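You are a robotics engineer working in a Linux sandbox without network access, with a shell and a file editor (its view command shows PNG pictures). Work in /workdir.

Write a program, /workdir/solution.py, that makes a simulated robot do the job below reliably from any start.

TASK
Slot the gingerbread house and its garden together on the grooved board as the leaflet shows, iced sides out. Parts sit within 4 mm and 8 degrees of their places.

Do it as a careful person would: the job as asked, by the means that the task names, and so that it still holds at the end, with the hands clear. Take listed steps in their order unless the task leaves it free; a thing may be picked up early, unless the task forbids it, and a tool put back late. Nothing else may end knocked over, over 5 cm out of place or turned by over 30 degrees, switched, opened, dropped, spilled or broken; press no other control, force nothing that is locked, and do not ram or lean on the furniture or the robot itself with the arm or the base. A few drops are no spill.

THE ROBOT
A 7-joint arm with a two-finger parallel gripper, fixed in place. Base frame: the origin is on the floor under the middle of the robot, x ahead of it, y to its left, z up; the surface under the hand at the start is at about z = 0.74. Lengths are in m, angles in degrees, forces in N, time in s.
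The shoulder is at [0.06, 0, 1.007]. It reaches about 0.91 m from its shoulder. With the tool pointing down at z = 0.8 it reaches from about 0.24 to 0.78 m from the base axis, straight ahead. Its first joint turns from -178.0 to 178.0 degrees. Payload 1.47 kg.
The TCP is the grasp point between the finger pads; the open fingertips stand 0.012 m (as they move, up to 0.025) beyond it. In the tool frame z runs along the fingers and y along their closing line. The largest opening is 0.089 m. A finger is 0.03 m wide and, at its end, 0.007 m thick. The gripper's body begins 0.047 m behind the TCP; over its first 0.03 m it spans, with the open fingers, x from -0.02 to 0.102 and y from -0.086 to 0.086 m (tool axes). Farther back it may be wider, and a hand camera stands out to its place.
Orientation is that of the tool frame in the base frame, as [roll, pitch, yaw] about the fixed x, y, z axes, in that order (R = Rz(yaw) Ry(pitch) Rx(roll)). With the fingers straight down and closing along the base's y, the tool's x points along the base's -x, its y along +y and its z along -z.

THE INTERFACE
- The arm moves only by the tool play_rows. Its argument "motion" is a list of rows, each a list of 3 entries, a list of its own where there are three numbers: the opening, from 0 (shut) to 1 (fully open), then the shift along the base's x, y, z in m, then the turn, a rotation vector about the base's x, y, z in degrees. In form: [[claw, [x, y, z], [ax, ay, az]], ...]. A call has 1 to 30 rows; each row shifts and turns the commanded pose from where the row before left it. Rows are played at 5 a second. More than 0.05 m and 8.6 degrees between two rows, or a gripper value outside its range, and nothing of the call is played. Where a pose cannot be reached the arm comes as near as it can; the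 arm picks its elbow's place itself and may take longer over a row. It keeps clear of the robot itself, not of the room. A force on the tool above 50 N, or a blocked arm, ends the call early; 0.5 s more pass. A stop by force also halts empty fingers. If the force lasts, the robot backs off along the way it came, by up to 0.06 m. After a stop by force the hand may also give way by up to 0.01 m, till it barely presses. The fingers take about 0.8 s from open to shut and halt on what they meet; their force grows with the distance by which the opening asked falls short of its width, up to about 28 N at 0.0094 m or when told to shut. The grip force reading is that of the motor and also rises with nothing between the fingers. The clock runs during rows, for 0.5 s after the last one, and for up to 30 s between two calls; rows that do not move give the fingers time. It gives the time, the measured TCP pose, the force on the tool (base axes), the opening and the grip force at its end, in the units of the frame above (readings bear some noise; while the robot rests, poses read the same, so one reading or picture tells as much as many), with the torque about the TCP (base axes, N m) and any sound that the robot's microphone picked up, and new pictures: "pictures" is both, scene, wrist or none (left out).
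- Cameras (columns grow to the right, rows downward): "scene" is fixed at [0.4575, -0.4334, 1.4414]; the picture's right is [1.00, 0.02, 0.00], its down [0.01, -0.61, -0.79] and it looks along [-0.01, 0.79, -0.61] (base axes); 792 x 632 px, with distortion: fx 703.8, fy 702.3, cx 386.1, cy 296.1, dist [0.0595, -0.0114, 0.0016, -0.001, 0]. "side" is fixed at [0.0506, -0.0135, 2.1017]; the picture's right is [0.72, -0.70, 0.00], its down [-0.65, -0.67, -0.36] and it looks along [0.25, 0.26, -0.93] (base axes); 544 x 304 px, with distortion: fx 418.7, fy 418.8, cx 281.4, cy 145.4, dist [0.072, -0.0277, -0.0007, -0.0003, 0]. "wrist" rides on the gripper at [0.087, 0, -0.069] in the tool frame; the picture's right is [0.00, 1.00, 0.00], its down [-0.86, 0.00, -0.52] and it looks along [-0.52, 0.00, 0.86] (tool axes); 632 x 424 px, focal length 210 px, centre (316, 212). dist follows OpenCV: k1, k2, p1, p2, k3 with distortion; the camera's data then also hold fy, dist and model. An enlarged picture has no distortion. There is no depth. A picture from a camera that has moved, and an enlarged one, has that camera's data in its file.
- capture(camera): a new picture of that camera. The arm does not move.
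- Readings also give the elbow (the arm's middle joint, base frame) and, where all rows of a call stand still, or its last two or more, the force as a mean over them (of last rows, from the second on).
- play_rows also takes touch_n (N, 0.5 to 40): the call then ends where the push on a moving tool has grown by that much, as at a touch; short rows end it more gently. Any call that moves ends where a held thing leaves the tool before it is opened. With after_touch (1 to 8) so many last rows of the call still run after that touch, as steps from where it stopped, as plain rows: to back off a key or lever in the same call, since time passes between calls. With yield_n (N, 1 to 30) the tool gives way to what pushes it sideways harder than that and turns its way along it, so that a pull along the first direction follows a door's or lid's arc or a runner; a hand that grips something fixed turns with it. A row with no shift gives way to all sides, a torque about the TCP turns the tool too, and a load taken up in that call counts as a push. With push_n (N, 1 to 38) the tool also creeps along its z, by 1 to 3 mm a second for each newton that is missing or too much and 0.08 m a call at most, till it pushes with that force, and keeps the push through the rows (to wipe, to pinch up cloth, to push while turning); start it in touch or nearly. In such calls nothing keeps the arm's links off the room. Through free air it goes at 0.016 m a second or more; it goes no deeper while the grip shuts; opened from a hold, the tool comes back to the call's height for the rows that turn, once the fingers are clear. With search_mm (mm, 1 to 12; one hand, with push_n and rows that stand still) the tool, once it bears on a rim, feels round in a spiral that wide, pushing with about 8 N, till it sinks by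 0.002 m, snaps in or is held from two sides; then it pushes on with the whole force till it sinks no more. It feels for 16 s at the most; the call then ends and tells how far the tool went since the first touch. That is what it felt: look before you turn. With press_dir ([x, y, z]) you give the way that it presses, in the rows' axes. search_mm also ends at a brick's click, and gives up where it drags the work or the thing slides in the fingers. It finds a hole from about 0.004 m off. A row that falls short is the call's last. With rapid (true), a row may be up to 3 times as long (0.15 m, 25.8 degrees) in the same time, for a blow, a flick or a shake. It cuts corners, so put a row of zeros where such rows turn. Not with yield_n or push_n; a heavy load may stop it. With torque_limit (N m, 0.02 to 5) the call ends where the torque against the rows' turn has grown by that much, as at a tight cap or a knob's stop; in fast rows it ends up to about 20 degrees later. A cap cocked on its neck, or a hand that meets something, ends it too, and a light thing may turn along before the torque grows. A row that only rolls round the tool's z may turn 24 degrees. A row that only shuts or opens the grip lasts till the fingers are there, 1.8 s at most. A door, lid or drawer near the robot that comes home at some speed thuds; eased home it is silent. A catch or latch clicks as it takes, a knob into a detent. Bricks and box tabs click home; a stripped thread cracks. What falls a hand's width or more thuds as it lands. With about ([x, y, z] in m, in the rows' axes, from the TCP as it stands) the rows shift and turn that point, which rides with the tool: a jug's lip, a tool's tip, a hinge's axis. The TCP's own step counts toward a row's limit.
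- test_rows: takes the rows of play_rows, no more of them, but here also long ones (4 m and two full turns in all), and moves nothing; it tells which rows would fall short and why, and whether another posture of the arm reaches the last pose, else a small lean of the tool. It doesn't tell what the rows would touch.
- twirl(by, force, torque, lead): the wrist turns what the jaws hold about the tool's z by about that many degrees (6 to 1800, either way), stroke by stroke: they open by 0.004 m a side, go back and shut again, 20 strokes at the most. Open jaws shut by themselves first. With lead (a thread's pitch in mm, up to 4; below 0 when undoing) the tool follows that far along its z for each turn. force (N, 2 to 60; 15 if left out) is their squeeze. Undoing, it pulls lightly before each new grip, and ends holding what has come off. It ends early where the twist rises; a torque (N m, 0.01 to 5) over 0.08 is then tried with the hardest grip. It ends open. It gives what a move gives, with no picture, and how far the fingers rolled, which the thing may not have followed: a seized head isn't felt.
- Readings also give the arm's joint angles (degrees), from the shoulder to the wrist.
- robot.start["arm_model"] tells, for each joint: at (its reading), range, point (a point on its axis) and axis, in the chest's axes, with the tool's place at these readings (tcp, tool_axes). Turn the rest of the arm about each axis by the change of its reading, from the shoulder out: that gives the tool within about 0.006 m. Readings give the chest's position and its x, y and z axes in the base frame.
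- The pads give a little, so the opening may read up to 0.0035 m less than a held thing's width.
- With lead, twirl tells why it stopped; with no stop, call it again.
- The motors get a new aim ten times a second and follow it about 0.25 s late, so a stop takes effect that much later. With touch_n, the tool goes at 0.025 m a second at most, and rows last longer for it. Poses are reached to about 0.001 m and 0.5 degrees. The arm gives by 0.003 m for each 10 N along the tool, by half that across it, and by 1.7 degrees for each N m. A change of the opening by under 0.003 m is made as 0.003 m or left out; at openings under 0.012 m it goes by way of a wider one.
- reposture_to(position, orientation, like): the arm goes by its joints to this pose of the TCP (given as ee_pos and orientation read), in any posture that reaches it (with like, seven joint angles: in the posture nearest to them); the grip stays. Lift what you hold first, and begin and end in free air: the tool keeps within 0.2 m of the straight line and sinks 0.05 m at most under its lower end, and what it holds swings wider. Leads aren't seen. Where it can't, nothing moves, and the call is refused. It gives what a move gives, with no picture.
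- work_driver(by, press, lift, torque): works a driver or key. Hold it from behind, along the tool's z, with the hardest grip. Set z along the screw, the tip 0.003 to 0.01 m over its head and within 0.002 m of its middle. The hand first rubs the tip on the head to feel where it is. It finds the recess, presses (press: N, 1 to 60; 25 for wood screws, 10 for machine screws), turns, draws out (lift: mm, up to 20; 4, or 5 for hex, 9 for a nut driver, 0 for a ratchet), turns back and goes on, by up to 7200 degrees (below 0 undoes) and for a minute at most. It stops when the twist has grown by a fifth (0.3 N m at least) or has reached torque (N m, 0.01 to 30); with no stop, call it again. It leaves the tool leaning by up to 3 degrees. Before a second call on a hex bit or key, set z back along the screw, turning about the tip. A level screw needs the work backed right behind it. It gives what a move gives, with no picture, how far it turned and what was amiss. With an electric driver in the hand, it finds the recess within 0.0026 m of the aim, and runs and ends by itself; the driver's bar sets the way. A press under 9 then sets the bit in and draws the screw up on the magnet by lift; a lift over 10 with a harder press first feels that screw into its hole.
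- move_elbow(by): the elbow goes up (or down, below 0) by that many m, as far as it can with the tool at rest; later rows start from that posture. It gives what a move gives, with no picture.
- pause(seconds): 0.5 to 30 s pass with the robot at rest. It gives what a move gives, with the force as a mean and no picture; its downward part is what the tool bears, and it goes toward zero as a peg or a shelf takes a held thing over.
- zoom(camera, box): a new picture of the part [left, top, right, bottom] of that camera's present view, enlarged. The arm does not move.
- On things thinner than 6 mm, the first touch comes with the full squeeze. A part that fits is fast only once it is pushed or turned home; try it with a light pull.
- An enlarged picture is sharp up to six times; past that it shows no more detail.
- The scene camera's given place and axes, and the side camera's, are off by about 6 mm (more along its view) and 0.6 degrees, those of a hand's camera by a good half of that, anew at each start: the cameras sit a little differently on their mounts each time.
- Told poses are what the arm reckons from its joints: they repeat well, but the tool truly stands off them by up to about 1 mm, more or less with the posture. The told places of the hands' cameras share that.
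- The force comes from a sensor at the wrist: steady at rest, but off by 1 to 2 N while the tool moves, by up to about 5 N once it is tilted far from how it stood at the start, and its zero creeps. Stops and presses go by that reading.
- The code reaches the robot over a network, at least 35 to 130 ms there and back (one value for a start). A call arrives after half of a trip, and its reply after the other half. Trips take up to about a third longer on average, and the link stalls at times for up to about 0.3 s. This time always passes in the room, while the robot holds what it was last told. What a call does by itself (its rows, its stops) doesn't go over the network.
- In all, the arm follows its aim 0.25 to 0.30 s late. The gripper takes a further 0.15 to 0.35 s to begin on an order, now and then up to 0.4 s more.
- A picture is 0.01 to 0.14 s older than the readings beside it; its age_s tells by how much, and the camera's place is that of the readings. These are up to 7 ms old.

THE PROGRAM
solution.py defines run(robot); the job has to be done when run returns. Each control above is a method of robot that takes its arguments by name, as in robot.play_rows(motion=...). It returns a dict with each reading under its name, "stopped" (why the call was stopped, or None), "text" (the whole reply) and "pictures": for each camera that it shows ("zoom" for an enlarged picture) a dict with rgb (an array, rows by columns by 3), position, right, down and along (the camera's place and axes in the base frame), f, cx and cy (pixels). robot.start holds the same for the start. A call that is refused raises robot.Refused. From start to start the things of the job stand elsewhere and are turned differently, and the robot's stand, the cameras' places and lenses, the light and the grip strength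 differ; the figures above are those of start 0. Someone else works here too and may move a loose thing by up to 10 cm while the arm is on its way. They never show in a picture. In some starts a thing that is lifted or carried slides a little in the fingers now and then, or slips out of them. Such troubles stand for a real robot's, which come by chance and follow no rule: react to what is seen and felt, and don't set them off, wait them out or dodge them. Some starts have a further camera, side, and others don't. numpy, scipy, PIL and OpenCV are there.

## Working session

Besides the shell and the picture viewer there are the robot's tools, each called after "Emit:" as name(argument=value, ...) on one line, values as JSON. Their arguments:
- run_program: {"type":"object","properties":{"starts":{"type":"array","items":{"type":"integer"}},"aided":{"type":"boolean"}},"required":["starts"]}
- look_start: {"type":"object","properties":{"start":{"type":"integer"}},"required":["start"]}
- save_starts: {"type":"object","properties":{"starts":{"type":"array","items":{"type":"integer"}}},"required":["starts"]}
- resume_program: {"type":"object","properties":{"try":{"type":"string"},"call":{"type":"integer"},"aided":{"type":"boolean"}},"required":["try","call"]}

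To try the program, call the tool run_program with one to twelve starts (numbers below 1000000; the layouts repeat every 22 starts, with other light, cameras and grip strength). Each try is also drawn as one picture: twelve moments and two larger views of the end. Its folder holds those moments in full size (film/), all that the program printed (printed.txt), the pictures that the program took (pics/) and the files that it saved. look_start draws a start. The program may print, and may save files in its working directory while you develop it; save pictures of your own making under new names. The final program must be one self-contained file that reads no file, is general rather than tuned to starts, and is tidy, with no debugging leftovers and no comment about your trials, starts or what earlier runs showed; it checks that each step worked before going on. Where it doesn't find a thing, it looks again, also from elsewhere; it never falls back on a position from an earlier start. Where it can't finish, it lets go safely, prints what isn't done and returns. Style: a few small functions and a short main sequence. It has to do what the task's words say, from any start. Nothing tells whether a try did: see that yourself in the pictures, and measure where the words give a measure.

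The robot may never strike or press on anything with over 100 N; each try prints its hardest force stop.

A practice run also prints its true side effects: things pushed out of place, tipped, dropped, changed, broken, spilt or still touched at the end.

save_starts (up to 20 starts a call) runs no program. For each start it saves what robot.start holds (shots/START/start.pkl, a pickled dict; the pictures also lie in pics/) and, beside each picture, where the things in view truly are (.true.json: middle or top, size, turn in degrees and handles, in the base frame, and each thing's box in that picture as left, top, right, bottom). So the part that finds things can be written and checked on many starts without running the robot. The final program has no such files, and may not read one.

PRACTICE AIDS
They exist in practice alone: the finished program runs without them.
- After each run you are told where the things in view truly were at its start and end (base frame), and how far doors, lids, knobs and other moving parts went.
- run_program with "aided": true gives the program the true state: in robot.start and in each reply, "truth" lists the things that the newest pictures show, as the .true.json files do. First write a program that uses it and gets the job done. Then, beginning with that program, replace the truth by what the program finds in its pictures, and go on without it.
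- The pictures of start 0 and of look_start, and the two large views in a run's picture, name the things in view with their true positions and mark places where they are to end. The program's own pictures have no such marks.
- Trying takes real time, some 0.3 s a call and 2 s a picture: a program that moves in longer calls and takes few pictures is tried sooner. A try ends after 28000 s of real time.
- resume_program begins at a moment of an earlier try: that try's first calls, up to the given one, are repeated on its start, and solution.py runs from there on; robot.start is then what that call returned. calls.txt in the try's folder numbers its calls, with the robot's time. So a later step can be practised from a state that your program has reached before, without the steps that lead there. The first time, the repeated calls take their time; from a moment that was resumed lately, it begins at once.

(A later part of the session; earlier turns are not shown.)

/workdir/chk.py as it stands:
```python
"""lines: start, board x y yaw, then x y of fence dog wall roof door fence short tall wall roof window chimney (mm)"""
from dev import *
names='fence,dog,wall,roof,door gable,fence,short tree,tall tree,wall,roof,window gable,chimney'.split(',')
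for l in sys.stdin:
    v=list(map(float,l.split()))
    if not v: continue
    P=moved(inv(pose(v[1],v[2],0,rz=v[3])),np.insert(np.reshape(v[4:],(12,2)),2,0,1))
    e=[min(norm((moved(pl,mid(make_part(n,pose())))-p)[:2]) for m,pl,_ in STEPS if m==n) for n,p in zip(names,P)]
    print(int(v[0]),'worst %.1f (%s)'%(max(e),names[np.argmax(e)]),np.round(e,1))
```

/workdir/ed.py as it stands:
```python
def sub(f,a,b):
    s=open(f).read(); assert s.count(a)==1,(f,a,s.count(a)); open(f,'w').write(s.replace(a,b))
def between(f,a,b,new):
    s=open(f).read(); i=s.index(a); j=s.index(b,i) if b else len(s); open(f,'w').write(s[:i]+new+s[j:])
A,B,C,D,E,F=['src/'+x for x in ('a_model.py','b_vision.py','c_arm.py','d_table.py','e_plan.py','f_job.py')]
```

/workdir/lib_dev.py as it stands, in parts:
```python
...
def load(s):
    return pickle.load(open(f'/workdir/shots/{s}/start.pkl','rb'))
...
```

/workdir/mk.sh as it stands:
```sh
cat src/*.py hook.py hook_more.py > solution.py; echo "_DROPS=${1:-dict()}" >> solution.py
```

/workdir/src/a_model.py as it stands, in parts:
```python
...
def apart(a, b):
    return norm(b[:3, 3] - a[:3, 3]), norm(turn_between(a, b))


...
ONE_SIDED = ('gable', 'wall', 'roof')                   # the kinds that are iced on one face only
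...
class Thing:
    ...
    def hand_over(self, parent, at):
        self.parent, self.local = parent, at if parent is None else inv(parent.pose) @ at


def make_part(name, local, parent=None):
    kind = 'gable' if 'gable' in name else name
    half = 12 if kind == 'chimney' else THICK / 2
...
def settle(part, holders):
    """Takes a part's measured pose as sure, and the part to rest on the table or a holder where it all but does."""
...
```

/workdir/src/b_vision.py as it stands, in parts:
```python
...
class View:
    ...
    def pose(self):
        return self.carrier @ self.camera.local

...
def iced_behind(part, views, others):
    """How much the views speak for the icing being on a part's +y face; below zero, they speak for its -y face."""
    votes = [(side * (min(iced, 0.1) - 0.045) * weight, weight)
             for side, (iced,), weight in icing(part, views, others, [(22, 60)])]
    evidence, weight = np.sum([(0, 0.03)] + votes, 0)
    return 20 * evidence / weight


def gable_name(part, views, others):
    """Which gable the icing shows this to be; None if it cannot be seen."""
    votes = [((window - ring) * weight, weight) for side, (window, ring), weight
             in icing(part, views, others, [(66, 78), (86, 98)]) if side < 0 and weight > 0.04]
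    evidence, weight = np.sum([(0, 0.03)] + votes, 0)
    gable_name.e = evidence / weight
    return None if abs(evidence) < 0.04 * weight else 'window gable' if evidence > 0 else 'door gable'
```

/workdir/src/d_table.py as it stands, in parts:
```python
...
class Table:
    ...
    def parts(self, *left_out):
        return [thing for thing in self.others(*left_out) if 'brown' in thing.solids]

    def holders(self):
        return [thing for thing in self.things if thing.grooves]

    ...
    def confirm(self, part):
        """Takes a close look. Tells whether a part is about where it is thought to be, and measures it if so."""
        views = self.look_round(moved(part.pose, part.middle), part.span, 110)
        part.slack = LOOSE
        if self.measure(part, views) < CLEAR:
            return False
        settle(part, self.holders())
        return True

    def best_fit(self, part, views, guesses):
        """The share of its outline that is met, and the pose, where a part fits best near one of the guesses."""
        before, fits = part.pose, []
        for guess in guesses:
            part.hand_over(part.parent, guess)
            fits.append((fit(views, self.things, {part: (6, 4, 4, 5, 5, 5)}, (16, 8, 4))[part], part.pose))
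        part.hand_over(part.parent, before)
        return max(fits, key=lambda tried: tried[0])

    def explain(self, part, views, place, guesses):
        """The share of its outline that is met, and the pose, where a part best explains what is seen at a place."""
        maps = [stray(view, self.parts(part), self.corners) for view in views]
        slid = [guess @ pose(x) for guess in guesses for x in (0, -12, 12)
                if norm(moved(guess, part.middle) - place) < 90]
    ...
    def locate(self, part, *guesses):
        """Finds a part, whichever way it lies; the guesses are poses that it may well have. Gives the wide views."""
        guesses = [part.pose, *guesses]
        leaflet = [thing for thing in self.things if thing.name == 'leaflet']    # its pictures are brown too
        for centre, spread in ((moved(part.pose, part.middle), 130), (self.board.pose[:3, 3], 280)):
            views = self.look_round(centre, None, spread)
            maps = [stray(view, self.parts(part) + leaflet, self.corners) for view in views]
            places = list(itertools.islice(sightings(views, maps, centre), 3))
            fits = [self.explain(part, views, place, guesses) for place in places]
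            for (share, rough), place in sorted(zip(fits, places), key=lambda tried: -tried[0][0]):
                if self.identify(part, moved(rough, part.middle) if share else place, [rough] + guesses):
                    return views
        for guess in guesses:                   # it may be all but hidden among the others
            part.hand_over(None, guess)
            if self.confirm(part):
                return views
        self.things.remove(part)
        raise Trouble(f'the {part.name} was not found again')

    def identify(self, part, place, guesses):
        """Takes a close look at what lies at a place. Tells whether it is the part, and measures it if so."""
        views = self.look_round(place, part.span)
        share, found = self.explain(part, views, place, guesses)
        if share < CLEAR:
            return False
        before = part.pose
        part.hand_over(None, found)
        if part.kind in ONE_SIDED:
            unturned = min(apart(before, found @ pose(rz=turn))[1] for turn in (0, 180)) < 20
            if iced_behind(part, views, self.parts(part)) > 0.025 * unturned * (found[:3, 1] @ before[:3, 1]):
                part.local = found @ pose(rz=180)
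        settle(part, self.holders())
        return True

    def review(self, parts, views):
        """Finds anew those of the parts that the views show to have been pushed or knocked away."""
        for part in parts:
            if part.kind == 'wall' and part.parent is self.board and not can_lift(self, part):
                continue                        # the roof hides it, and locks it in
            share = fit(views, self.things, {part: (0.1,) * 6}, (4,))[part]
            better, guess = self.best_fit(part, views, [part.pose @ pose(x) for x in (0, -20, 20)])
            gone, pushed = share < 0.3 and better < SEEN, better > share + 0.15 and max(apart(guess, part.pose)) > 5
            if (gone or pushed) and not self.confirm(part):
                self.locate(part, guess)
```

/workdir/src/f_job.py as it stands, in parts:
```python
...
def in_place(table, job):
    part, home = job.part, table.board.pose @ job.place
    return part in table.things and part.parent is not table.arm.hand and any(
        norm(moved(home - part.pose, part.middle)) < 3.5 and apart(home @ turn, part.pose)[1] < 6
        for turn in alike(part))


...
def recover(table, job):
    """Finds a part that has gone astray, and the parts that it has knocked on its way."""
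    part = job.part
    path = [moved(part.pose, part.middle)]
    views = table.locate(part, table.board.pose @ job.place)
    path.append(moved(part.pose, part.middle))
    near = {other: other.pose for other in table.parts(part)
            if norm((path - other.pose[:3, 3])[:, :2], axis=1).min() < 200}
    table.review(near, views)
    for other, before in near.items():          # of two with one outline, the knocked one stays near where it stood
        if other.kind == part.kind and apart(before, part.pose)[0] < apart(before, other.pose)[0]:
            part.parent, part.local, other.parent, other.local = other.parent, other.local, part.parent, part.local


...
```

```bash
cd /workdir && python - <<'EOF'
from ed import *
sub(B,"    gable_name.e = evidence / weight\n","")
sub(A,'''        self.parent, self.local = parent, at if parent is None else inv(parent.pose) @ at
''','''        self.parent, self.local = parent, at if parent is None else inv(parent.pose) @ at

    def swap(self, other):
        self.parent, self.local, other.parent, other.local = other.parent, other.local, self.parent, self.local
''')
sub(F,"            part.parent, part.local, other.parent, other.local = other.parent, other.local, part.parent, part.local\n","            part.swap(other)\n")
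sub(D,'''        settle(part, self.holders())
        return True

    def best_fit''','''        settle(part, self.holders())
        self.read_icing(part, views, 0.5)
        return True

    def read_icing(self, part, views, doubt):
        """Puts right which face of a part is the iced one, where the views outweigh a doubt, and which gable it is."""
        others = self.parts(part)
        if part.kind in ONE_SIDED and iced_behind(part, views, others) > doubt:
            part.local = part.local @ pose(rz=180)
        if part.kind == 'gable':
            name = gable_name(part, views, others)
            for other in others:
                if other.name == name != part.name:
                    part.swap(other)

    def best_fit''')
between(D,"        before = part.pose\n        part.hand_over(None, found)","    def review",'''        unturned = min(apart(part.pose, found @ pose(rz=turn))[1] for turn in (0, 180)) < 20
        doubt = 0.5 * unturned * (found[:3, 1] @ part.pose[:3, 1])
        part.hand_over(None, found)
        settle(part, self.holders())
        self.read_icing(part, views, doubt)
        return True

''')
sub(D,'''            for (share, rough), place in sorted(zip(fits, places), key=lambda tried: -tried[0][0]):
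''','''            remoteness = [norm(place - centre) / 1000 - share for place, (share, _) in zip(places, fits)]
            for i in np.argsort(remoteness):
                place, (share, rough) = places[i], fits[i]
''')
sub(F,"apart(home @ turn, part.pose)[1] < 6","apart(home @ turn, part.pose)[1] < 4")
EOF
awk 'length>120' src/*.py; ls runs 2>/dev/null | tail -3; ls | head -50; python lg.py 047 2>/dev/null | head -5
```

```text
047_start66
047_start68
047_start70
arm0.py
cal3_told.pkl
cal3_tool.pkl
chk.py
dev.log
dev.py
ed.py
exp.py
fit_board.py
fit_parts.py
fitdev.py
hook.py
hook_more.py
lg.py
lib_dev.py
main.py
mk.sh
ov.py
phys.py
pics
rect_parts.py
runs
shots
show.py
solution.py
src
src_v1
start0
t_adv.py
t_cal.py
t_chain.py
t_f.py
t_first.py
t_id.py
t_loc.py
t_off.py
t_plan.py
t_rev.py
t_search.py
t_survey.py
t_v.py
t_v2.py
t_wb.py
x_seat.py
047_start32 3 parts
== window gable #20 
  plan F10 > board 10 depth 12 | held #29 w 5.1/7 | LET FALL at [591 407 900] | iced -0.271 | 
  id #50 window gable True 0.97 [606 418 757] [652 369 753] normal [-0.13 -0.08 -0.99] [-0.9 0 -0.4] yaw 0 tilt 89 | review #50 1 | no plan | drag tilt 20 [20 0 0] | iced -0.256 | 
  id #71 window gable True 0.95 [619 419 755] [669 374 752] normal [-0.12 -0.08 -0.99] [-0.3 0.9 -0.5] yaw 0 tilt 88 | review #71 1 | no plan | drag tilt 20 [14 -38 0] | iced -0.257 | 
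```

```bash
cd /workdir && cat > t_v.py <<'EOF'
import glob,pickle
from dev import *
EOF
cat src/*.py > solution.py && python -c "
import solution; print('ok')" && python -m pyflakes solution.py 2>&1 | head; cat dev.py | head -60; cat t_id.py | head -40
```

```text
ok
python3.13: No module named pyflakes
import sys,time,pickle,glob
exec(''.join(open(f).read() for f in sorted(glob.glob('/workdir/src/*.py'))))
from lib_dev import mosaic,save
def tp(t): return pose(t['centre'][0]*1e3,t['centre'][1]*1e3,0,rz=t['yaw'])
def yaw(P): return math.degrees(math.atan2(P[1,0],P[0,0]))
def err(P,Q,sym=360):
    y=(yaw(P)-yaw(Q)+sym/2)%sym-sym/2
    return '%5.1f %5.1f'%(norm(P[:2,3]-Q[:2,3]),y)
class Fake:
    def __init__(s,start): s.start=start
def survey_data(s):
    d=pickle.load(open(f'/workdir/runs/008_start{s}/log.pkl','rb'))
    arm=Arm(Fake(d['start'])); V={}
    V['start']=[arm.view(c,d['start']['pictures'][c]) for c in arm.cameras]
    tr={}
    for e in d['log']:
        arm.hand.local=e['tool']; arm.width=e['width']
        V.setdefault(e['tag'],[]).append(arm.view(e['cam'],e['pic']))
        for t in e['truth'] or []: tr[(t['name'],tuple(t['centre']))]=t
    return arm,V,list(tr.values())
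def overlay(view,things,scale=1):
    im=cv2.resize(view.rgb.clip(0,255).astype(np.uint8),None,fx=scale,fy=scale,interpolation=cv2.INTER_CUBIC)
    im[cv2.resize(view.covered(),None,fx=scale,fy=scale,interpolation=cv2.INTER_NEAREST)>0,2]=160
    for thing,colour,points,pixels,normals in outlines(view,things):
        for p in pixels: cv2.circle(im,tuple(np.round(((p+0.5)*scale-0.5)*16).astype(int)),12,(255,255,0) if colour=='brown' else (255,0,255),-1,cv2.LINE_AA,4)
    return im
class Run:
        s.path=path if path.startswith('/') else '/workdir/runs/'+path
        d=pickle.load(open(s.path+'/looks.pkl','rb')); s.looks=d['looks']; s.calls=d['calls']; s.start=d['start']
        import lib_dev
        s.start['pictures']={c:lib_dev.pic(f'{s.path}/pics/000_{c}.png') for c in ('wrist','scene')}
    def index(s,n): return [i for i,l in enumerate(s.looks) if l['n']==n][0]
    def table(s,n):
        L=s.looks[s.index(n)]; arm=Arm(Fake(s.start)); t=Table(arm)
        arm.hand.local=arm.aim=L['hand']; arm.width=L['width']
        for k,v in L['cams'].items(): arm.cameras[k].local=v
        racks=list(RACKS)
        for name,par,local in L['things']:
            x=t.board if name=='board' else make_rack(*racks.pop(0))[0] if name=='rack' else make_leaflet() if name=='leaflet' else make_part(name,local)
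            x.local=local; t.things.append(x)
        al=t.things+[arm.hand]
        for x,(name,par,local) in zip(t.things,L['things']): x.parent=None if par is None else al[par]
        for x,k in zip(t.things,L.get('slack',[])): x.slack=k
        if 'room' in L: t.corners,t.walls=L['room']
        return t,(t.things[L['part']] if L['part'] is not None else None)
    def view(s,t,n):
        L=s.looks[s.index(n)]; p=dict(L['meta']); f=sorted(glob.glob(f'{s.path}/pics/*.png'),key=lambda f:int(f.split('/')[-1].split('_')[0]))[-len(s.looks):][s.index(n)]
        p['rgb']=cv2.imread(f)[:,:,::-1].copy(); t.arm.hand.local=L['hand']; t.arm.width=L['width']
        return t.arm.view(L['cam'],p)
    def list(s):
        return [(l['n'],l['cam'][0],l['stage'],l['things'][l['part']][0] if l['part'] is not None else None) for l in s.looks]
def mid(part):
    c=np.vstack([s.reshape(-1,3) for g in part.solids.values() for s in g]); return (c.min(0)+c.max(0))/2
def true_err(part,truth):
    P=part.pose; m=moved(P,mid(part)); c=[t for t in truth or [] if t['name'].endswith(part.name)]
    if not c: return np.full(3,np.nan)
    t=min(c,key=lambda t:norm(np.array(t['centre'])*1e3-m))
    return P[:3,:3].T@(np.array(t['centre'])*1e3-m)
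def six(P): return np.round(np.r_[P[:3,3],turn_between(np.eye(4),P)],1)
"""replays the logged identify calls without guesses"""
from dev import *
import re
def cases(pats):
    for d in sorted(sum([glob.glob('/workdir/runs/%s*'%a) for a in pats],[])):
        for m in re.finditer(r'identify n=(\d+) ([a-z ]+) (True|False) (\S+) \[(\S+) (\S+) (\S+)\]',open(d+'/dev.log').read()):
            yield d,int(m[1]),m[2],m[3],np.array([float(m[i]) for i in (5,6,7)])
def setup(d,n,name,place):
    r=Run(d); t,part=r.table(n); i=r.index(n); views=[r.view(t,l['n']) for l in r.looks[i-3:i+1]]
    if part.name!=name or r.looks[i]['stage']=='locate' and any(x.name==name and norm(moved(x.pose,x.middle)-place)<12 for x in t.things):
        part=min([x for x in t.things if x.name==name],key=lambda x:norm(moved(x.pose,x.middle)-place))
    return r,t,part,views,r.looks[i]['truth']
if __name__=='__main__':
    k,m=map(int,sys.argv[1].split('/'))
    for j,(d,n,name,ok,place) in enumerate(cases(sys.argv[2:])):
        if j%m!=k: continue
        r,t,part,views,truth=setup(d,n,name,place); t0=time.time(); bf=t.best_fit; S=[0]
        def best_fit(*a):
            x=bf(*a); S[0]=x[0]; return x
        t.best_fit=best_fit
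        res=t.identify(part,views,[x for x in t.others(part) if not x.grooves],place,[])
        tr=min([x for x in truth if x['name'].endswith(name)],key=lambda x:norm(np.array(x['centre'])*1e3-place))
        print(d[-10:],n,name,'was',ok,'off %.0f'%norm(np.array(tr['centre'])*1e3-place),'|',res,'%.2f'%S[0],'err %.1f tilt %d/%d'%(norm(true_err(part,truth)),round(math.degrees(math.acos(part.pose[2,2].clip(-1,1)))),tr['tilt']) if res else '','%.0fs'%(time.time()-t0),flush=True)
```

Emit:
run_program(starts=[11,12,13,14,15,16])

```text
start 11: the program ran to its end; ended at 638 s after 289 calls; force stops 0; side effects: none; picture: runs/048_start11/film.png
truly, at the start (base frame, m): grooved board middle [0.48, -0.245, 0.749], turned -166.0 degrees; gingerbread fence middle [0.34, 0.035, 0.767], turned -95.0 degrees; gingerbread dog middle [0.396, 0.03, 0.778], turned -95.0 degrees; gingerbread wall middle [0.452, 0.026, 0.787], turned -95.0 degrees; gingerbread roof middle [0.508, 0.022, 0.79], turned -95.0 degrees; gingerbread door gable middle [0.564, 0.017, 0.815], turned -95.0 degrees; gingerbread fence middle [0.319, -0.507, 0.767], turned -89.0 degrees; gingerbread short tree middle [0.372, -0.506, 0.781], turned -89.0 degrees; gingerbread tall tree middle [0.425, -0.505, 0.797], turned -89.0 degrees; gingerbread wall middle [0.478, -0.504, 0.787], turned -89.0 degrees; gingerbread roof middle [0.531, -0.503, 0.79], turned -89.0 degrees; gingerbread window gable middle [0.584, -0.502, 0.815], turned -89.0 degrees; gingerbread chimney middle [0.46, 0.268, 0.762], turned 101.0 degrees; cooling rack middle [0.452, 0.026, 0.75], turned -95.0 degrees; leaflet middle [0.789, -0.222, 0.873], turned -85.0 degrees
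truly, at the end (base frame, m): grooved board middle [0.48, -0.245, 0.749], turned -166.0 degrees; gingerbread fence middle [0.564, -0.142, 0.769], turned 14.0 degrees; gingerbread dog middle [0.37, -0.221, 0.78], turned -166.0 degrees; gingerbread wall middle [0.57, -0.248, 0.789], turned 104.0 degrees; gingerbread roof middle [0.562, -0.251, 0.855], turned 104.0 degrees; gingerbread door gable middle [0.519, -0.218, 0.817], turned -166.0 degrees; gingerbread fence middle [0.446, -0.171, 0.769], turned 14.0 degrees; gingerbread short tree middle [0.396, -0.313, 0.783], turned 14.0 degrees; gingerbread tall tree middle [0.396, -0.314, 0.799], turned -76.0 degrees; gingerbread wall middle [0.488, -0.269, 0.789], turned -76.0 degrees; gingerbread roof middle [0.496, -0.267, 0.855], turned -76.0 degrees; gingerbread window gable middle [0.539, -0.3, 0.817], turned 14.0 degrees; gingerbread chimney middle [0.535, -0.283, 0.902], turned 14.0 degrees; cooling rack middle [0.452, 0.026, 0.75], turned -95.0 degrees; cooling rack middle [0.452, -0.505, 0.75], turned -89.0 degrees

start 12: the program ran to its end; ended at 636 s after 294 calls; force stops 0; side effects: none; picture: runs/048_start12/film.png
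truly, at the start (base frame, m): grooved board middle [0.498, 0.261, 0.749], turned -17.0 degrees; gingerbread fence middle [0.19, 0.397, 0.767], turned -49.0 degrees; gingerbread dog middle [0.233, 0.433, 0.778], turned -49.0 degrees; gingerbread wall middle [0.275, 0.471, 0.787], turned -49.0 degrees; gingerbread roof middle [0.318, 0.508, 0.79], turned -49.0 degrees; gingerbread door gable middle [0.36, 0.545, 0.815], turned -49.0 degrees; gingerbread fence middle [0.652, -0.037, 0.767], turned -41.0 degrees; gingerbread short tree middle [0.687, 0.003, 0.781], turned -41.0 degrees; gingerbread tall tree middle [0.722, 0.043, 0.797], turned -41.0 degrees; gingerbread wall middle [0.757, 0.083, 0.787], turned -41.0 degrees; gingerbread roof middle [0.792, 0.123, 0.79], turned -41.0 degrees; gingerbread window gable middle [0.827, 0.163, 0.815], turned -41.0 degrees; gingerbread chimney middle [0.148, 0.479, 0.762], turned -135.0 degrees; cooling rack middle [0.74, 0.063, 0.75], turned -41.0 degrees
truly, at the end (base frame, m): grooved board middle [0.498, 0.261, 0.749], turned -17.0 degrees; gingerbread fence middle [0.374, 0.217, 0.769], turned 163.0 degrees; gingerbread dog middle [0.581, 0.183, 0.78], turned -17.0 degrees; gingerbread wall middle [0.423, 0.311, 0.789], turned -108.0 degrees; gingerbread roof middle [0.431, 0.31, 0.855], turned -107.0 degrees; gingerbread door gable middle [0.451, 0.258, 0.817], turned -17.0 degrees; gingerbread fence middle [0.49, 0.18, 0.769], turned -17.0 degrees; gingerbread short tree middle [0.606, 0.274, 0.783], turned -17.0 degrees; gingerbread tall tree middle [0.607, 0.275, 0.799], turned 73.0 degrees; gingerbread wall middle [0.504, 0.287, 0.789], turned 73.0 degrees; gingerbread roof middle [0.497, 0.289, 0.855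], turned 73.0 degrees; gingerbread window gable middle [0.476, 0.338, 0.817], turned 163.0 degrees; gingerbread chimney middle [0.471, 0.322, 0.902], turned -17.0 degrees; cooling rack middle [0.275, 0.471, 0.75], turned -49.0 degrees

start 13: the program ran to its end; ended at 1302 s after 516 calls; force stops 0; side effects: none; picture: runs/048_start13/film.png
truly, at the start (base frame, m): grooved board middle [0.449, 0.23, 0.749], turned -41.0 degrees; gingerbread fence middle [0.18, 0.396, 0.767], turned -20.0 degrees; gingerbread dog middle [0.2, 0.448, 0.778], turned -20.0 degrees; gingerbread wall middle [0.218, 0.502, 0.787], turned -20.0 degrees; gingerbread roof middle [0.237, 0.555, 0.79], turned -20.0 degrees; gingerbread door gable middle [0.256, 0.607, 0.815], turned -20.0 degrees; gingerbread fence middle [0.599, -0.037, 0.767], turned -35.0 degrees; gingerbread short tree middle [0.629, 0.006, 0.781], turned -35.0 degrees; gingerbread tall tree middle [0.659, 0.05, 0.797], turned -35.0 degrees; gingerbread wall middle [0.689, 0.094, 0.787], turned -35.0 degrees; gingerbread roof middle [0.72, 0.137, 0.79], turned -35.0 degrees; gingerbread window gable middle [0.75, 0.181, 0.815], turned -35.0 degrees; gingerbread chimney middle [0.097, 0.6, 0.762], turned -100.0 degrees; cooling rack middle [0.674, 0.072, 0.75], turned -35.0 degrees
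truly, at the end (base frame, m): grooved board middle [0.449, 0.23, 0.749], turned -41.0 degrees; gingerbread fence middle [0.18, 0.396, 0.767], turned -20.0 degrees; gingerbread dog middle [0.196, 0.454, 0.778], turned -20.0 degrees; gingerbread wall middle [0.4, 0.307, 0.789], turned -132.0 degrees; gingerbread roof middle [0.407, 0.303, 0.855], turned -131.0 degrees; gingerbread door gable middle [0.403, 0.247, 0.818], turned -41.0 degrees; gingerbread fence middle [0.599, -0.037, 0.767], turned -35.0 degrees; gingerbread short tree middle [0.629, 0.006, 0.781], turned -35.0 degrees; gingerbread tall tree middle [0.659, 0.05, 0.797], turned -35.0 degrees; gingerbread wall middle [0.464, 0.251, 0.789], turned 48.0 degrees; gingerbread roof middle [0.457, 0.257, 0.855], turned 49.0 degrees; gingerbread window gable middle [0.459, 0.311, 0.817], turned 139.0 degrees; gingerbread chimney middle [0.104, 0.585, 0.758], turned 97.0 degrees; cooling rack middle [0.218, 0.502, 0.75], turned -20.0 degrees
Looking for the door gable: it slipped out of the fingers.
Looking for the chimney: it slipped out of the fingers.
Looking for the chimney: it slipped out of the fingers.
Stopped: the chimney would not stay at its place. Not in place: chimney, short tree, tall tree, fence, fence, dog.

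start 14: the program ran to its end; ended at 809 s after 388 calls; force stops 0; side effects: none; picture: runs/048_start14/film.png
truly, at the start (base frame, m): grooved board middle [0.49, 0.241, 0.749], turned -81.0 degrees; gingerbread fence middle [0.264, 0.377, 0.767], turned -26.0 degrees; gingerbread dog middle [0.289, 0.428, 0.778], turned -26.0 degrees; gingerbread wall middle [0.313, 0.479, 0.787], turned -26.0 degrees; gingerbread roof middle [0.337, 0.529, 0.79], turned -26.0 degrees; gingerbread door gable middle [0.361, 0.58, 0.815], turned -26.0 degrees; gingerbread fence middle [0.604, -0.101, 0.767], turned -38.0 degrees; gingerbread short tree middle [0.637, -0.059, 0.781], turned -38.0 degrees; gingerbread tall tree middle [0.67, -0.018, 0.797], turned -38.0 degrees; gingerbread wall middle [0.703, 0.024, 0.787], turned -38.0 degrees; gingerbread roof middle [0.736, 0.065, 0.79], turned -38.0 degrees; gingerbread window gable middle [0.769, 0.107, 0.815], turned -38.0 degrees; gingerbread chimney middle [0.168, 0.614, 0.762], turned 20.0 degrees; cooling rack middle [0.687, 0.003, 0.75], turned -38.0 degrees
truly, at the end (base frame, m): grooved board middle [0.49, 0.241, 0.749], turned -81.0 degrees; gingerbread fence middle [0.395, 0.333, 0.769], turned 100.0 degrees; gingerbread dog middle [0.457, 0.133, 0.78], turned -80.0 degrees; gingerbread wall middle [0.501, 0.333, 0.789], turned -170.0 degrees; gingerbread roof middle [0.503, 0.324, 0.855], turned -171.0 degrees; gingerbread door gable middle [0.466, 0.284, 0.817], turned -80.0 degrees; gingerbread fence middle [0.415, 0.213, 0.769], turned 99.0 degrees; gingerbread short tree middle [0.551, 0.153, 0.783], turned 99.0 degrees; gingerbread tall tree middle [0.552, 0.152, 0.799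], turned 9.0 degrees; gingerbread wall middle [0.515, 0.25, 0.789], turned 9.0 degrees; gingerbread roof middle [0.515, 0.257, 0.855], turned 9.0 degrees; gingerbread window gable middle [0.549, 0.297, 0.817], turned 99.0 degrees; gingerbread chimney middle [0.535, 0.295, 0.901], turned -81.0 degrees; cooling rack middle [0.312, 0.478, 0.75], turned -26.0 degrees
Looking for the wall: it slipped out of the fingers.

start 15: the program ran to its end; ended at 1742 s after 712 calls; force stops 0; side effects: none; picture: runs/048_start15/film.png
truly, at the start (base frame, m): grooved board middle [0.452, 0.417, 0.749], turned 48.0 degrees; gingerbread fence middle [0.13, 0.535, 0.767], turned -33.0 degrees; gingerbread dog middle [0.162, 0.582, 0.778], turned -33.0 degrees; gingerbread wall middle [0.192, 0.63, 0.787], turned -33.0 degrees; gingerbread roof middle [0.222, 0.677, 0.79], turned -33.0 degrees; gingerbread door gable middle [0.253, 0.724, 0.815], turned -33.0 degrees; gingerbread fence middle [0.552, 0.15, 0.767], turned -36.0 degrees; gingerbread short tree middle [0.583, 0.193, 0.781], turned -36.0 degrees; gingerbread tall tree middle [0.614, 0.236, 0.797], turned -36.0 degrees; gingerbread wall middle [0.645, 0.279, 0.787], turned -36.0 degrees; gingerbread roof middle [0.676, 0.322, 0.79], turned -36.0 degrees; gingerbread window gable middle [0.707, 0.365, 0.815], turned -36.0 degrees; gingerbread chimney middle [0.288, 0.457, 0.762], turned -51.0 degrees
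truly, at the end (base frame, m): grooved board middle [0.452, 0.417, 0.749], turned 48.0 degrees; gingerbread fence middle [0.521, 0.375, 0.769], turned 48.0 degrees; gingerbread dog middle [0.557, 0.46, 0.78], turned 48.0 degrees; gingerbread wall middle [0.376, 0.369, 0.789], turned -42.0 degrees; gingerbread roof middle [0.426, 0.427, 0.855], turned -43.0 degrees; gingerbread door gable middle [0.435, 0.372, 0.817], turned 48.0 degrees; gingerbread fence middle [0.442, 0.286, 0.769], turned 48.0 degrees; gingerbread short tree middle [0.484, 0.521, 0.783], turned -132.0 degrees; gingerbread tall tree middle [0.483, 0.522, 0.799], turned -42.0 degrees; gingerbread wall middle [0.433, 0.431, 0.789], turned 138.0 degrees; gingerbread roof middle [0.382, 0.374, 0.855], turned -43.0 degrees; gingerbread window gable middle [0.373, 0.429, 0.817], turned -133.0 degrees; gingerbread chimney middle [0.384, 0.418, 0.902], turned -133.0 degrees; cooling rack middle [0.629, 0.257, 0.75], turned -36.0 degrees
Looking for the roof: it slipped out of the fingers.
Looking for the roof: it slipped out of the fingers.
Looking for the roof: it slipped out of the fingers.
Looking for the tall tree: it slipped out of the fingers.

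start 16: the program ran to its end; ended at 851 s after 381 calls; force stops 0; side effects: none; picture: runs/048_start16/film.png
truly, at the start (base frame, m): grooved board middle [0.477, -0.21, 0.749], turned 168.0 degrees; gingerbread fence middle [0.334, 0.032, 0.767], turned -72.0 degrees; gingerbread dog middle [0.388, 0.048, 0.778], turned -72.0 degrees; gingerbread wall middle [0.441, 0.067, 0.787], turned -72.0 degrees; gingerbread roof middle [0.494, 0.084, 0.79], turned -72.0 degrees; gingerbread door gable middle [0.548, 0.101, 0.815], turned -72.0 degrees; gingerbread fence middle [0.348, -0.498, 0.767], turned -84.0 degrees; gingerbread short tree middle [0.401, -0.493, 0.781], turned -84.0 degrees; gingerbread tall tree middle [0.454, -0.488, 0.797], turned -84.0 degrees; gingerbread wall middle [0.506, -0.483, 0.787], turned -84.0 degrees; gingerbread roof middle [0.559, -0.478, 0.79], turned -84.0 degrees; gingerbread window gable middle [0.612, -0.472, 0.815], turned -84.0 degrees; gingerbread chimney middle [0.441, 0.284, 0.762], turned 57.0 degrees; cooling rack middle [0.48, -0.485, 0.75], turned -84.0 degrees; cooling rack middle [0.441, 0.067, 0.75], turned -72.0 degrees
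truly, at the end (base frame, m): grooved board middle [0.477, -0.21, 0.749], turned 168.0 degrees; gingerbread fence middle [0.596, -0.154, 0.769], turned -12.0 degrees; gingerbread dog middle [0.39, -0.14, 0.78], turned 168.0 degrees; gingerbread wall middle [0.557, -0.252, 0.789], turned 78.0 degrees; gingerbread roof middle [0.55, -0.251, 0.855], turned 78.0 degrees; gingerbread door gable middle [0.525, -0.203, 0.817], turned 168.0 degrees; gingerbread fence middle [0.48, -0.129, 0.769], turned -12.0 degrees; gingerbread short tree middle [0.373, -0.234, 0.783], turned -13.0 degrees; gingerbread tall tree middle [0.372, -0.234, 0.799], turned 78.0 degrees; gingerbread wall middle [0.476, -0.236, 0.789], turned -102.0 degrees; gingerbread roof middle [0.483, -0.238, 0.855], turned -102.0 degrees; gingerbread window gable middle [0.508, -0.285, 0.817], turned -12.0 degrees; gingerbread chimney middle [0.511, -0.269, 0.901], turned 168.0 degrees; cooling rack middle [0.441, 0.067, 0.75], turned -72.0 degrees; cooling rack middle [0.48, -0.485, 0.75], turned -84.0 degrees
Looking for the roof: it slipped out of the fingers.
Looking for the fence: it could not be gripped.
```

```bash
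cd /workdir && python chk.py <<'EOF'
11 480 -245 -166 564 -142 370 -221 570 -248 562 -251 519 -218 446 -171 396 -313 396 -314 488 -269 496 -267 539 -300 535 -283
12 498 261 -17 374 217 581 183 423 311 431 310 451 258 490 180 606 274 607 275 504 287 497 289 476 338 471 322
14 490 241 -81 395 333 457 133 501 333 503 324 466 284 415 213 551 153 552 152 515 250 515 257 549 297 535 295
15 452 417 48 521 375 557 460 376 369 426 427 435 372 442 286 484 521 483 522 433 431 382 374 373 429 384 418
16 477 -210 168 596 -154 390 -140 557 -252 550 -251 525 -203 480 -129 373 -234 372 -234 476 -236 483 -238 508 -285 511 -269
EOF
ls runs/048_start13 runs/048_start13/pics | head -20; sed -n 1,5p runs/048_start13/calls.txt | cut -c1-300; grep -n -i "left the\|slip\|thud" runs/048_start1*/calls.txt | cut -c1-260 | head -40
```

```text
11 worst 1.6 (tall tree) [1.5 1.1 0.5 1.2 0.7 0.1 0.7 1.6 1.1 0.7 1.2 0.8]
12 worst 2.4 (roof) [1.8 0.4 1.1 2.4 1.  1.1 1.8 2.2 2.  2.3 1.5 1.4]
14 worst 3.2 (chimney) [0.9 0.7 2.2 1.2 1.2 1.8 2.1 2.3 2.3 2.4 1.1 3.2]
15 worst 2.4 (tall tree) [0.6 0.8 0.8 1.4 0.5 1.  1.1 2.4 1.7 1.8 1.1 1.2]
16 worst 2.4 (dog) [0.5 2.4 0.6 0.8 0.5 1.1 1.3 0.4 1.6 1.4 0.9 0.8]
runs/048_start13:
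calls.txt
film
film.png
pics
printed.txt
solution.py

runs/048_start13/pics:
000_scene.json
000_scene.png
000_side.json
000_side.png
000_wrist.json
000_wrist.png
003_wrist.json
003_wrist.png
005_wrist.json
005_wrist.png
008_wrist.json
1 8.1 s play_rows
2 8.2 s capture
3 11.2 s play_rows
4 11.2 s capture
5 14.3 s play_rows
```

View /workdir/runs/048_start13/film.png

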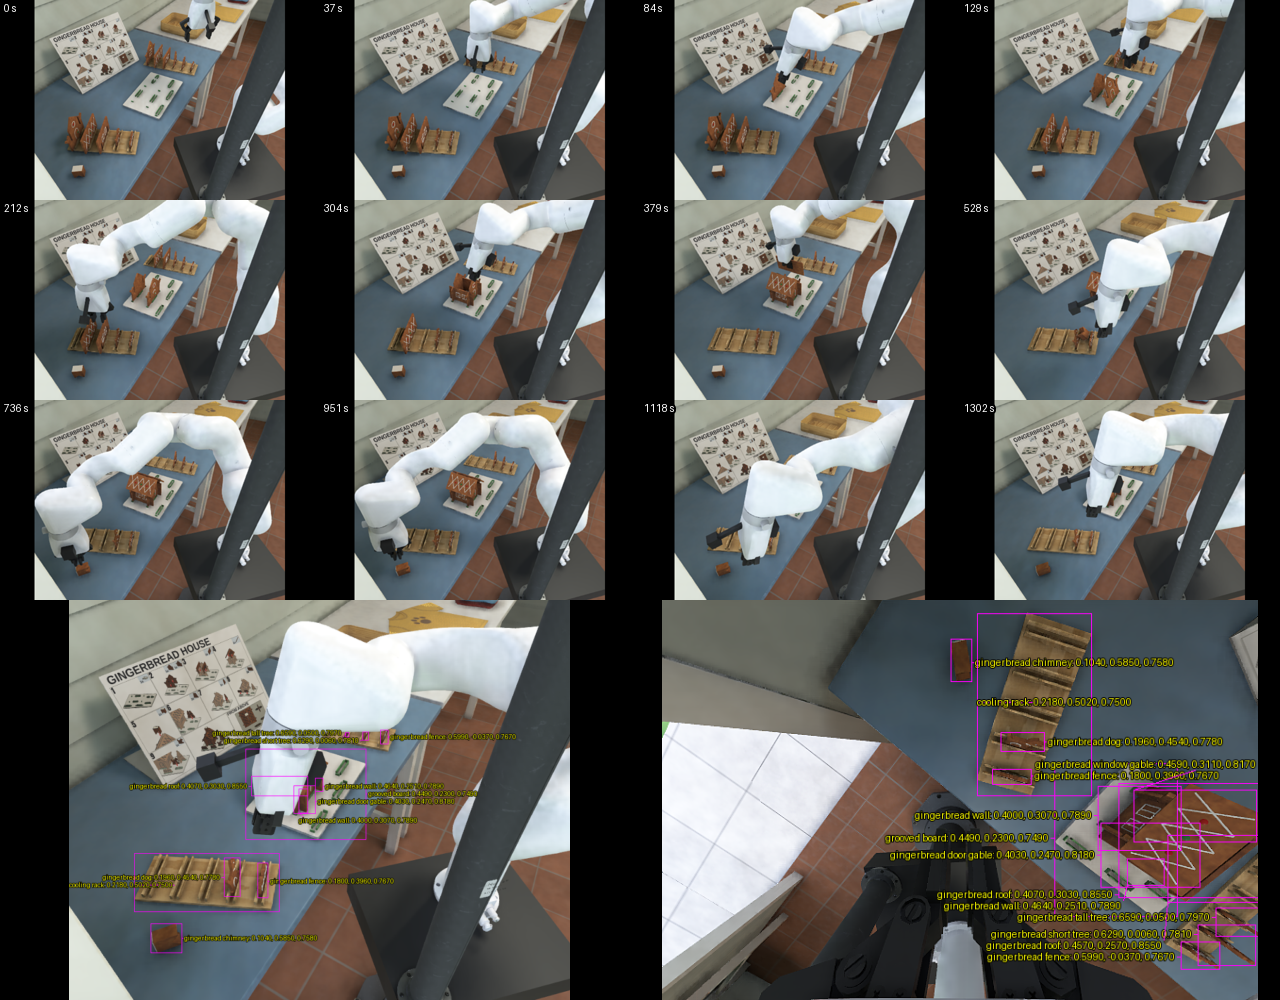

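```bash
cd /workdir && cp solution.py final_048.py && sh mk.sh
```

```text
(no output)
```

Emit:
run_program(starts=[13,15,14,16], aided=true)

```text
start 13: the program ran to its end; ended at 658 s after 314 calls; force stops 0; side effects: none; picture: runs/049_start13/film.png
truly, at the start (base frame, m): grooved board middle [0.449, 0.23, 0.749], turned -41.0 degrees; gingerbread fence middle [0.18, 0.396, 0.767], turned -20.0 degrees; gingerbread dog middle [0.2, 0.448, 0.778], turned -20.0 degrees; gingerbread wall middle [0.218, 0.502, 0.787], turned -20.0 degrees; gingerbread roof middle [0.237, 0.555, 0.79], turned -20.0 degrees; gingerbread door gable middle [0.256, 0.607, 0.815], turned -20.0 degrees; gingerbread fence middle [0.599, -0.037, 0.767], turned -35.0 degrees; gingerbread short tree middle [0.629, 0.006, 0.781], turned -35.0 degrees; gingerbread tall tree middle [0.659, 0.05, 0.797], turned -35.0 degrees; gingerbread wall middle [0.689, 0.094, 0.787], turned -35.0 degrees; gingerbread roof middle [0.72, 0.137, 0.79], turned -35.0 degrees; gingerbread window gable middle [0.75, 0.181, 0.815], turned -35.0 degrees; gingerbread chimney middle [0.097, 0.6, 0.762], turned -100.0 degrees; cooling rack middle [0.674, 0.072, 0.75], turned -35.0 degrees
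truly, at the end (base frame, m): grooved board middle [0.449, 0.23, 0.749], turned -41.0 degrees; gingerbread fence middle [0.317, 0.239, 0.769], turned -41.0 degrees; gingerbread dog middle [0.493, 0.125, 0.78], turned -41.0 degrees; gingerbread wall middle [0.398, 0.306, 0.789], turned -131.0 degrees; gingerbread roof middle [0.405, 0.301, 0.855], turned -131.0 degrees; gingerbread door gable middle [0.403, 0.246, 0.817], turned -41.0 degrees; gingerbread fence middle [0.409, 0.159, 0.769], turned -41.0 degrees; gingerbread short tree middle [0.553, 0.2, 0.783], turned -41.0 degrees; gingerbread tall tree middle [0.554, 0.2, 0.799], turned 48.0 degrees; gingerbread wall middle [0.462, 0.251, 0.789], turned 48.0 degrees; gingerbread roof middle [0.457, 0.258, 0.855], turned 49.0 degrees; gingerbread window gable middle [0.458, 0.31, 0.817], turned 139.0 degrees; gingerbread chimney middle [0.447, 0.298, 0.901], turned 139.0 degrees; cooling rack middle [0.674, 0.072, 0.75], turned -35.0 degrees; cooling rack middle [0.218, 0.501, 0.75], turned -20.0 degrees

start 15: the program ran to its end; ended at 654 s after 294 calls; force stops 0; side effects: none; picture: runs/049_start15/film.png
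truly, at the start (base frame, m): grooved board middle [0.452, 0.417, 0.749], turned 48.0 degrees; gingerbread fence middle [0.13, 0.535, 0.767], turned -33.0 degrees; gingerbread dog middle [0.162, 0.582, 0.778], turned -33.0 degrees; gingerbread wall middle [0.192, 0.63, 0.787], turned -33.0 degrees; gingerbread roof middle [0.222, 0.677, 0.79], turned -33.0 degrees; gingerbread door gable middle [0.253, 0.724, 0.815], turned -33.0 degrees; gingerbread fence middle [0.552, 0.15, 0.767], turned -36.0 degrees; gingerbread short tree middle [0.583, 0.193, 0.781], turned -36.0 degrees; gingerbread tall tree middle [0.614, 0.236, 0.797], turned -36.0 degrees; gingerbread wall middle [0.645, 0.279, 0.787], turned -36.0 degrees; gingerbread roof middle [0.676, 0.322, 0.79], turned -36.0 degrees; gingerbread window gable middle [0.707, 0.365, 0.815], turned -36.0 degrees; gingerbread chimney middle [0.288, 0.457, 0.762], turned -51.0 degrees
truly, at the end (base frame, m): grooved board middle [0.452, 0.417, 0.749], turned 48.0 degrees; gingerbread fence middle [0.522, 0.376, 0.769], turned -132.0 degrees; gingerbread dog middle [0.557, 0.459, 0.78], turned 48.0 degrees; gingerbread wall middle [0.376, 0.368, 0.789], turned -42.0 degrees; gingerbread roof middle [0.426, 0.426, 0.855], turned 139.0 degrees; gingerbread door gable middle [0.435, 0.373, 0.817], turned 49.0 degrees; gingerbread fence middle [0.441, 0.286, 0.769], turned 48.0 degrees; gingerbread short tree middle [0.484, 0.521, 0.783], turned 49.0 degrees; gingerbread tall tree middle [0.485, 0.521, 0.799], turned 139.0 degrees; gingerbread wall middle [0.431, 0.433, 0.789], turned 138.0 degrees; gingerbread roof middle [0.381, 0.375, 0.855], turned -41.0 degrees; gingerbread window gable middle [0.372, 0.428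, 0.817], turned -132.0 degrees; gingerbread chimney middle [0.385, 0.417, 0.902], turned -131.0 degrees; cooling rack middle [0.63, 0.258, 0.75], turned -36.0 degrees

start 14: the program ran to its end; ended at 636 s after 298 calls; force stops 0; side effects: none; picture: runs/049_start14/film.png
truly, at the start (base frame, m): grooved board middle [0.49, 0.241, 0.749], turned -81.0 degrees; gingerbread fence middle [0.264, 0.377, 0.767], turned -26.0 degrees; gingerbread dog middle [0.289, 0.428, 0.778], turned -26.0 degrees; gingerbread wall middle [0.313, 0.479, 0.787], turned -26.0 degrees; gingerbread roof middle [0.337, 0.529, 0.79], turned -26.0 degrees; gingerbread door gable middle [0.361, 0.58, 0.815], turned -26.0 degrees; gingerbread fence middle [0.604, -0.101, 0.767], turned -38.0 degrees; gingerbread short tree middle [0.637, -0.059, 0.781], turned -38.0 degrees; gingerbread tall tree middle [0.67, -0.018, 0.797], turned -38.0 degrees; gingerbread wall middle [0.703, 0.024, 0.787], turned -38.0 degrees; gingerbread roof middle [0.736, 0.065, 0.79], turned -38.0 degrees; gingerbread window gable middle [0.769, 0.107, 0.815], turned -38.0 degrees; gingerbread chimney middle [0.168, 0.614, 0.762], turned 20.0 degrees; cooling rack middle [0.687, 0.003, 0.75], turned -38.0 degrees
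truly, at the end (base frame, m): grooved board middle [0.49, 0.241, 0.749], turned -81.0 degrees; gingerbread fence middle [0.395, 0.333, 0.769], turned -81.0 degrees; gingerbread dog middle [0.458, 0.132, 0.78], turned -80.0 degrees; gingerbread wall middle [0.502, 0.332, 0.789], turned -171.0 degrees; gingerbread roof middle [0.504, 0.324, 0.855], turned -171.0 degrees; gingerbread door gable middle [0.467, 0.284, 0.817], turned -80.0 degrees; gingerbread fence middle [0.414, 0.212, 0.769], turned -80.0 degrees; gingerbread short tree middle [0.551, 0.151, 0.783], turned -81.0 degrees; gingerbread tall tree middle [0.551, 0.152, 0.799], turned 9.0 degrees; gingerbread wall middle [0.516, 0.249, 0.789], turned 10.0 degrees; gingerbread roof middle [0.514, 0.257, 0.855], turned 9.0 degrees; gingerbread window gable middle [0.55, 0.297, 0.817], turned 99.0 degrees; gingerbread chimney middle [0.535, 0.295, 0.901], turned -81.0 degrees; cooling rack middle [0.313, 0.479, 0.75], turned -26.0 degrees

start 16: the program ran to its end; ended at 685 s after 322 calls; force stops 0; side effects: none; picture: runs/049_start16/film.png
truly, at the start (base frame, m): grooved board middle [0.477, -0.21, 0.749], turned 168.0 degrees; gingerbread fence middle [0.334, 0.032, 0.767], turned -72.0 degrees; gingerbread dog middle [0.388, 0.048, 0.778], turned -72.0 degrees; gingerbread wall middle [0.441, 0.067, 0.787], turned -72.0 degrees; gingerbread roof middle [0.494, 0.084, 0.79], turned -72.0 degrees; gingerbread door gable middle [0.548, 0.101, 0.815], turned -72.0 degrees; gingerbread fence middle [0.348, -0.498, 0.767], turned -84.0 degrees; gingerbread short tree middle [0.401, -0.493, 0.781], turned -84.0 degrees; gingerbread tall tree middle [0.454, -0.488, 0.797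], turned -84.0 degrees; gingerbread wall middle [0.506, -0.483, 0.787], turned -84.0 degrees; gingerbread roof middle [0.559, -0.478, 0.79], turned -84.0 degrees; gingerbread window gable middle [0.612, -0.472, 0.815], turned -84.0 degrees; gingerbread chimney middle [0.441, 0.284, 0.762], turned 57.0 degrees; cooling rack middle [0.48, -0.485, 0.75], turned -84.0 degrees; cooling rack middle [0.441, 0.067, 0.75], turned -72.0 degrees
truly, at the end (base frame, m): grooved board middle [0.477, -0.21, 0.749], turned 168.0 degrees; gingerbread fence middle [0.597, -0.155, 0.769], turned -12.0 degrees; gingerbread dog middle [0.389, -0.14, 0.78], turned 168.0 degrees; gingerbread wall middle [0.557, -0.253, 0.789], turned 78.0 degrees; gingerbread roof middle [0.549, -0.251, 0.855], turned 78.0 degrees; gingerbread door gable middle [0.524, -0.202, 0.817], turned 168.0 degrees; gingerbread fence middle [0.479, -0.129, 0.769], turned -12.0 degrees; gingerbread short tree middle [0.372, -0.233, 0.783], turned -12.0 degrees; gingerbread tall tree middle [0.371, -0.233, 0.799], turned 78.0 degrees; gingerbread wall middle [0.474, -0.235, 0.789], turned -102.0 degrees; gingerbread roof middle [0.482, -0.237, 0.855], turned -102.0 degrees; gingerbread window gable middle [0.507, -0.285, 0.817], turned -12.0 degrees; gingerbread chimney middle [0.51, -0.268, 0.901], turned 168.0 degrees; cooling rack middle [0.441, 0.067, 0.75], turned -72.0 degrees; cooling rack middle [0.48, -0.485, 0.75], turned -84.0 degrees
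```

```bash
cd /workdir && for d in runs/0[2-4]*; do n=$(grep -c "slipped" $d/printed.txt 2>/dev/null); a=$(python - "$d" <<'EOF'
import sys,pickle,os
p=sys.argv[1]+'/looks.pkl'
if os.path.exists(p):
    d=pickle.load(open(p,'rb')); print('aided' if d['start'].get('truth') else 'UNAIDED', len(d['calls']))
else: print('nohook')
EOF
); f=$(grep -c "LET FALL" $d/dev.log 2>/dev/null); echo "$(basename $d) $a slipped=$n forced=$f"; done | awk '{printf "%s%s", $0, (NR%2?"  |  ":"\n")}'
```

```text
020_start3 nohook slipped=0 forced=  |  021_start7 nohook slipped=0 forced=
022_start0 aided 16 slipped=0 forced=0  |  023_start0 aided 44 slipped=0 forced=1
024_start0 nohook slipped=0 forced=  |  025_start0 aided 558 slipped=0 forced=1
026_start0 nohook slipped=0 forced=  |  027_start0 nohook slipped=0 forced=
028_start0 nohook slipped=0 forced=  |  029_start0 aided 477 slipped=0 forced=6
030_start2 aided 277 slipped=0 forced=3  |  030_start5 aided 323 slipped=0 forced=3
030_start6 aided 275 slipped=0 forced=3  |  030_start8 aided 216 slipped=0 forced=3
031_start0 aided 269 slipped=0 forced=0  |  031_start1 aided 340 slipped=0 forced=0
031_start10 aided 293 slipped=0 forced=0  |  031_start2 aided 329 slipped=0 forced=0
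031_start4 aided 240 slipped=0 forced=0  |  031_start5 aided 446 slipped=1 forced=0
031_start6 aided 365 slipped=1 forced=0  |  031_start8 aided 429 slipped=0 forced=0
032_start0 aided 293 slipped=0 forced=0  |  032_start2 aided 297 slipped=0 forced=0
032_start4 aided 243 slipped=1 forced=0  |  032_start5 aided 326 slipped=1 forced=0
032_start6 aided 530 slipped=4 forced=0  |  032_start8 aided 288 slipped=0 forced=0
033_start22 aided 572 slipped=0 forced=5  |  033_start24 aided 295 slipped=1 forced=2
033_start25 aided 525 slipped=2 forced=2  |  033_start29 aided 470 slipped=3 forced=2
033_start30 aided 60 slipped=0 forced=0  |  033_start32 aided 347 slipped=0 forced=2
036_start29 nohook slipped=0 forced=  |  037_start30 aided 343 slipped=0 forced=3
037_start46 aided 373 slipped=0 forced=1  |  037_start49 aided 164 slipped=0 forced=2
037_start51 aided 408 slipped=0 forced=1  |  037_start52 aided 744 slipped=0 forced=6
037_start54 aided 440 slipped=0 forced=2  |  038_start30 aided 700 slipped=0 forced=4
038_start46 aided 424 slipped=0 forced=2  |  038_start49 aided 744 slipped=0 forced=5
038_start51 aided 535 slipped=1 forced=4  |  039_start66 UNAIDED 303 slipped=0 forced=0
039_start67 UNAIDED 336 slipped=0 forced=0  |  039_start68 UNAIDED 294 slipped=0 forced=0
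039_start69 UNAIDED 288 slipped=0 forced=0  |  039_start70 UNAIDED 293 slipped=0 forced=0
039_start71 UNAIDED 294 slipped=0 forced=0  |  040_start26 aided 320 slipped=0 forced=0
040_start31 aided 318 slipped=0 forced=0  |  041_start30 aided 233 slipped=0 forced=2
041_start44 aided 543 slipped=1 forced=6  |  041_start47 aided 427 slipped=0 forced=3
041_start53 aided 447 slipped=0 forced=2  |  042_start30 aided 1161 slipped=0 forced=4
042_start45 aided 444 slipped=0 forced=2  |  042_start47 aided 489 slipped=0 forced=3
042_start48 aided 621 slipped=0 forced=5  |  042_start50 aided 782 slipped=0 forced=3
042_start54 aided 627 slipped=0 forced=2  |  043_start54 nohook slipped=0 forced=
044_start54 nohook slipped=0 forced=  |  045_start54 nohook slipped=0 forced=
046_start54 nohook slipped=0 forced=  |  047_start32 aided 975 slipped=0 forced=3
047_start49 aided 772 slipped=0 forced=5  |  047_start54 aided 729 slipped=0 forced=2
047_start66 aided 1002 slipped=0 forced=1  |  047_start68 aided 644 slipped=0 forced=3
047_start70 aided 587 slipped=0 forced=3  |  048_start11 nohook slipped=0 forced=
048_start12 nohook slipped=0 forced=  |  048_start13 nohook slipped=3 forced=
048_start14 nohook slipped=1 forced=  |  048_start15 nohook slipped=4 forced=
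048_start16 nohook slipped=1 forced=  |  049_start13 aided 314 slipped=0 forced=0
049_start14 aided 298 slipped=0 forced=0  |  049_start15 aided 294 slipped=0 forced=0
049_start16 aided 322 slipped=0 forced=0  |  
```

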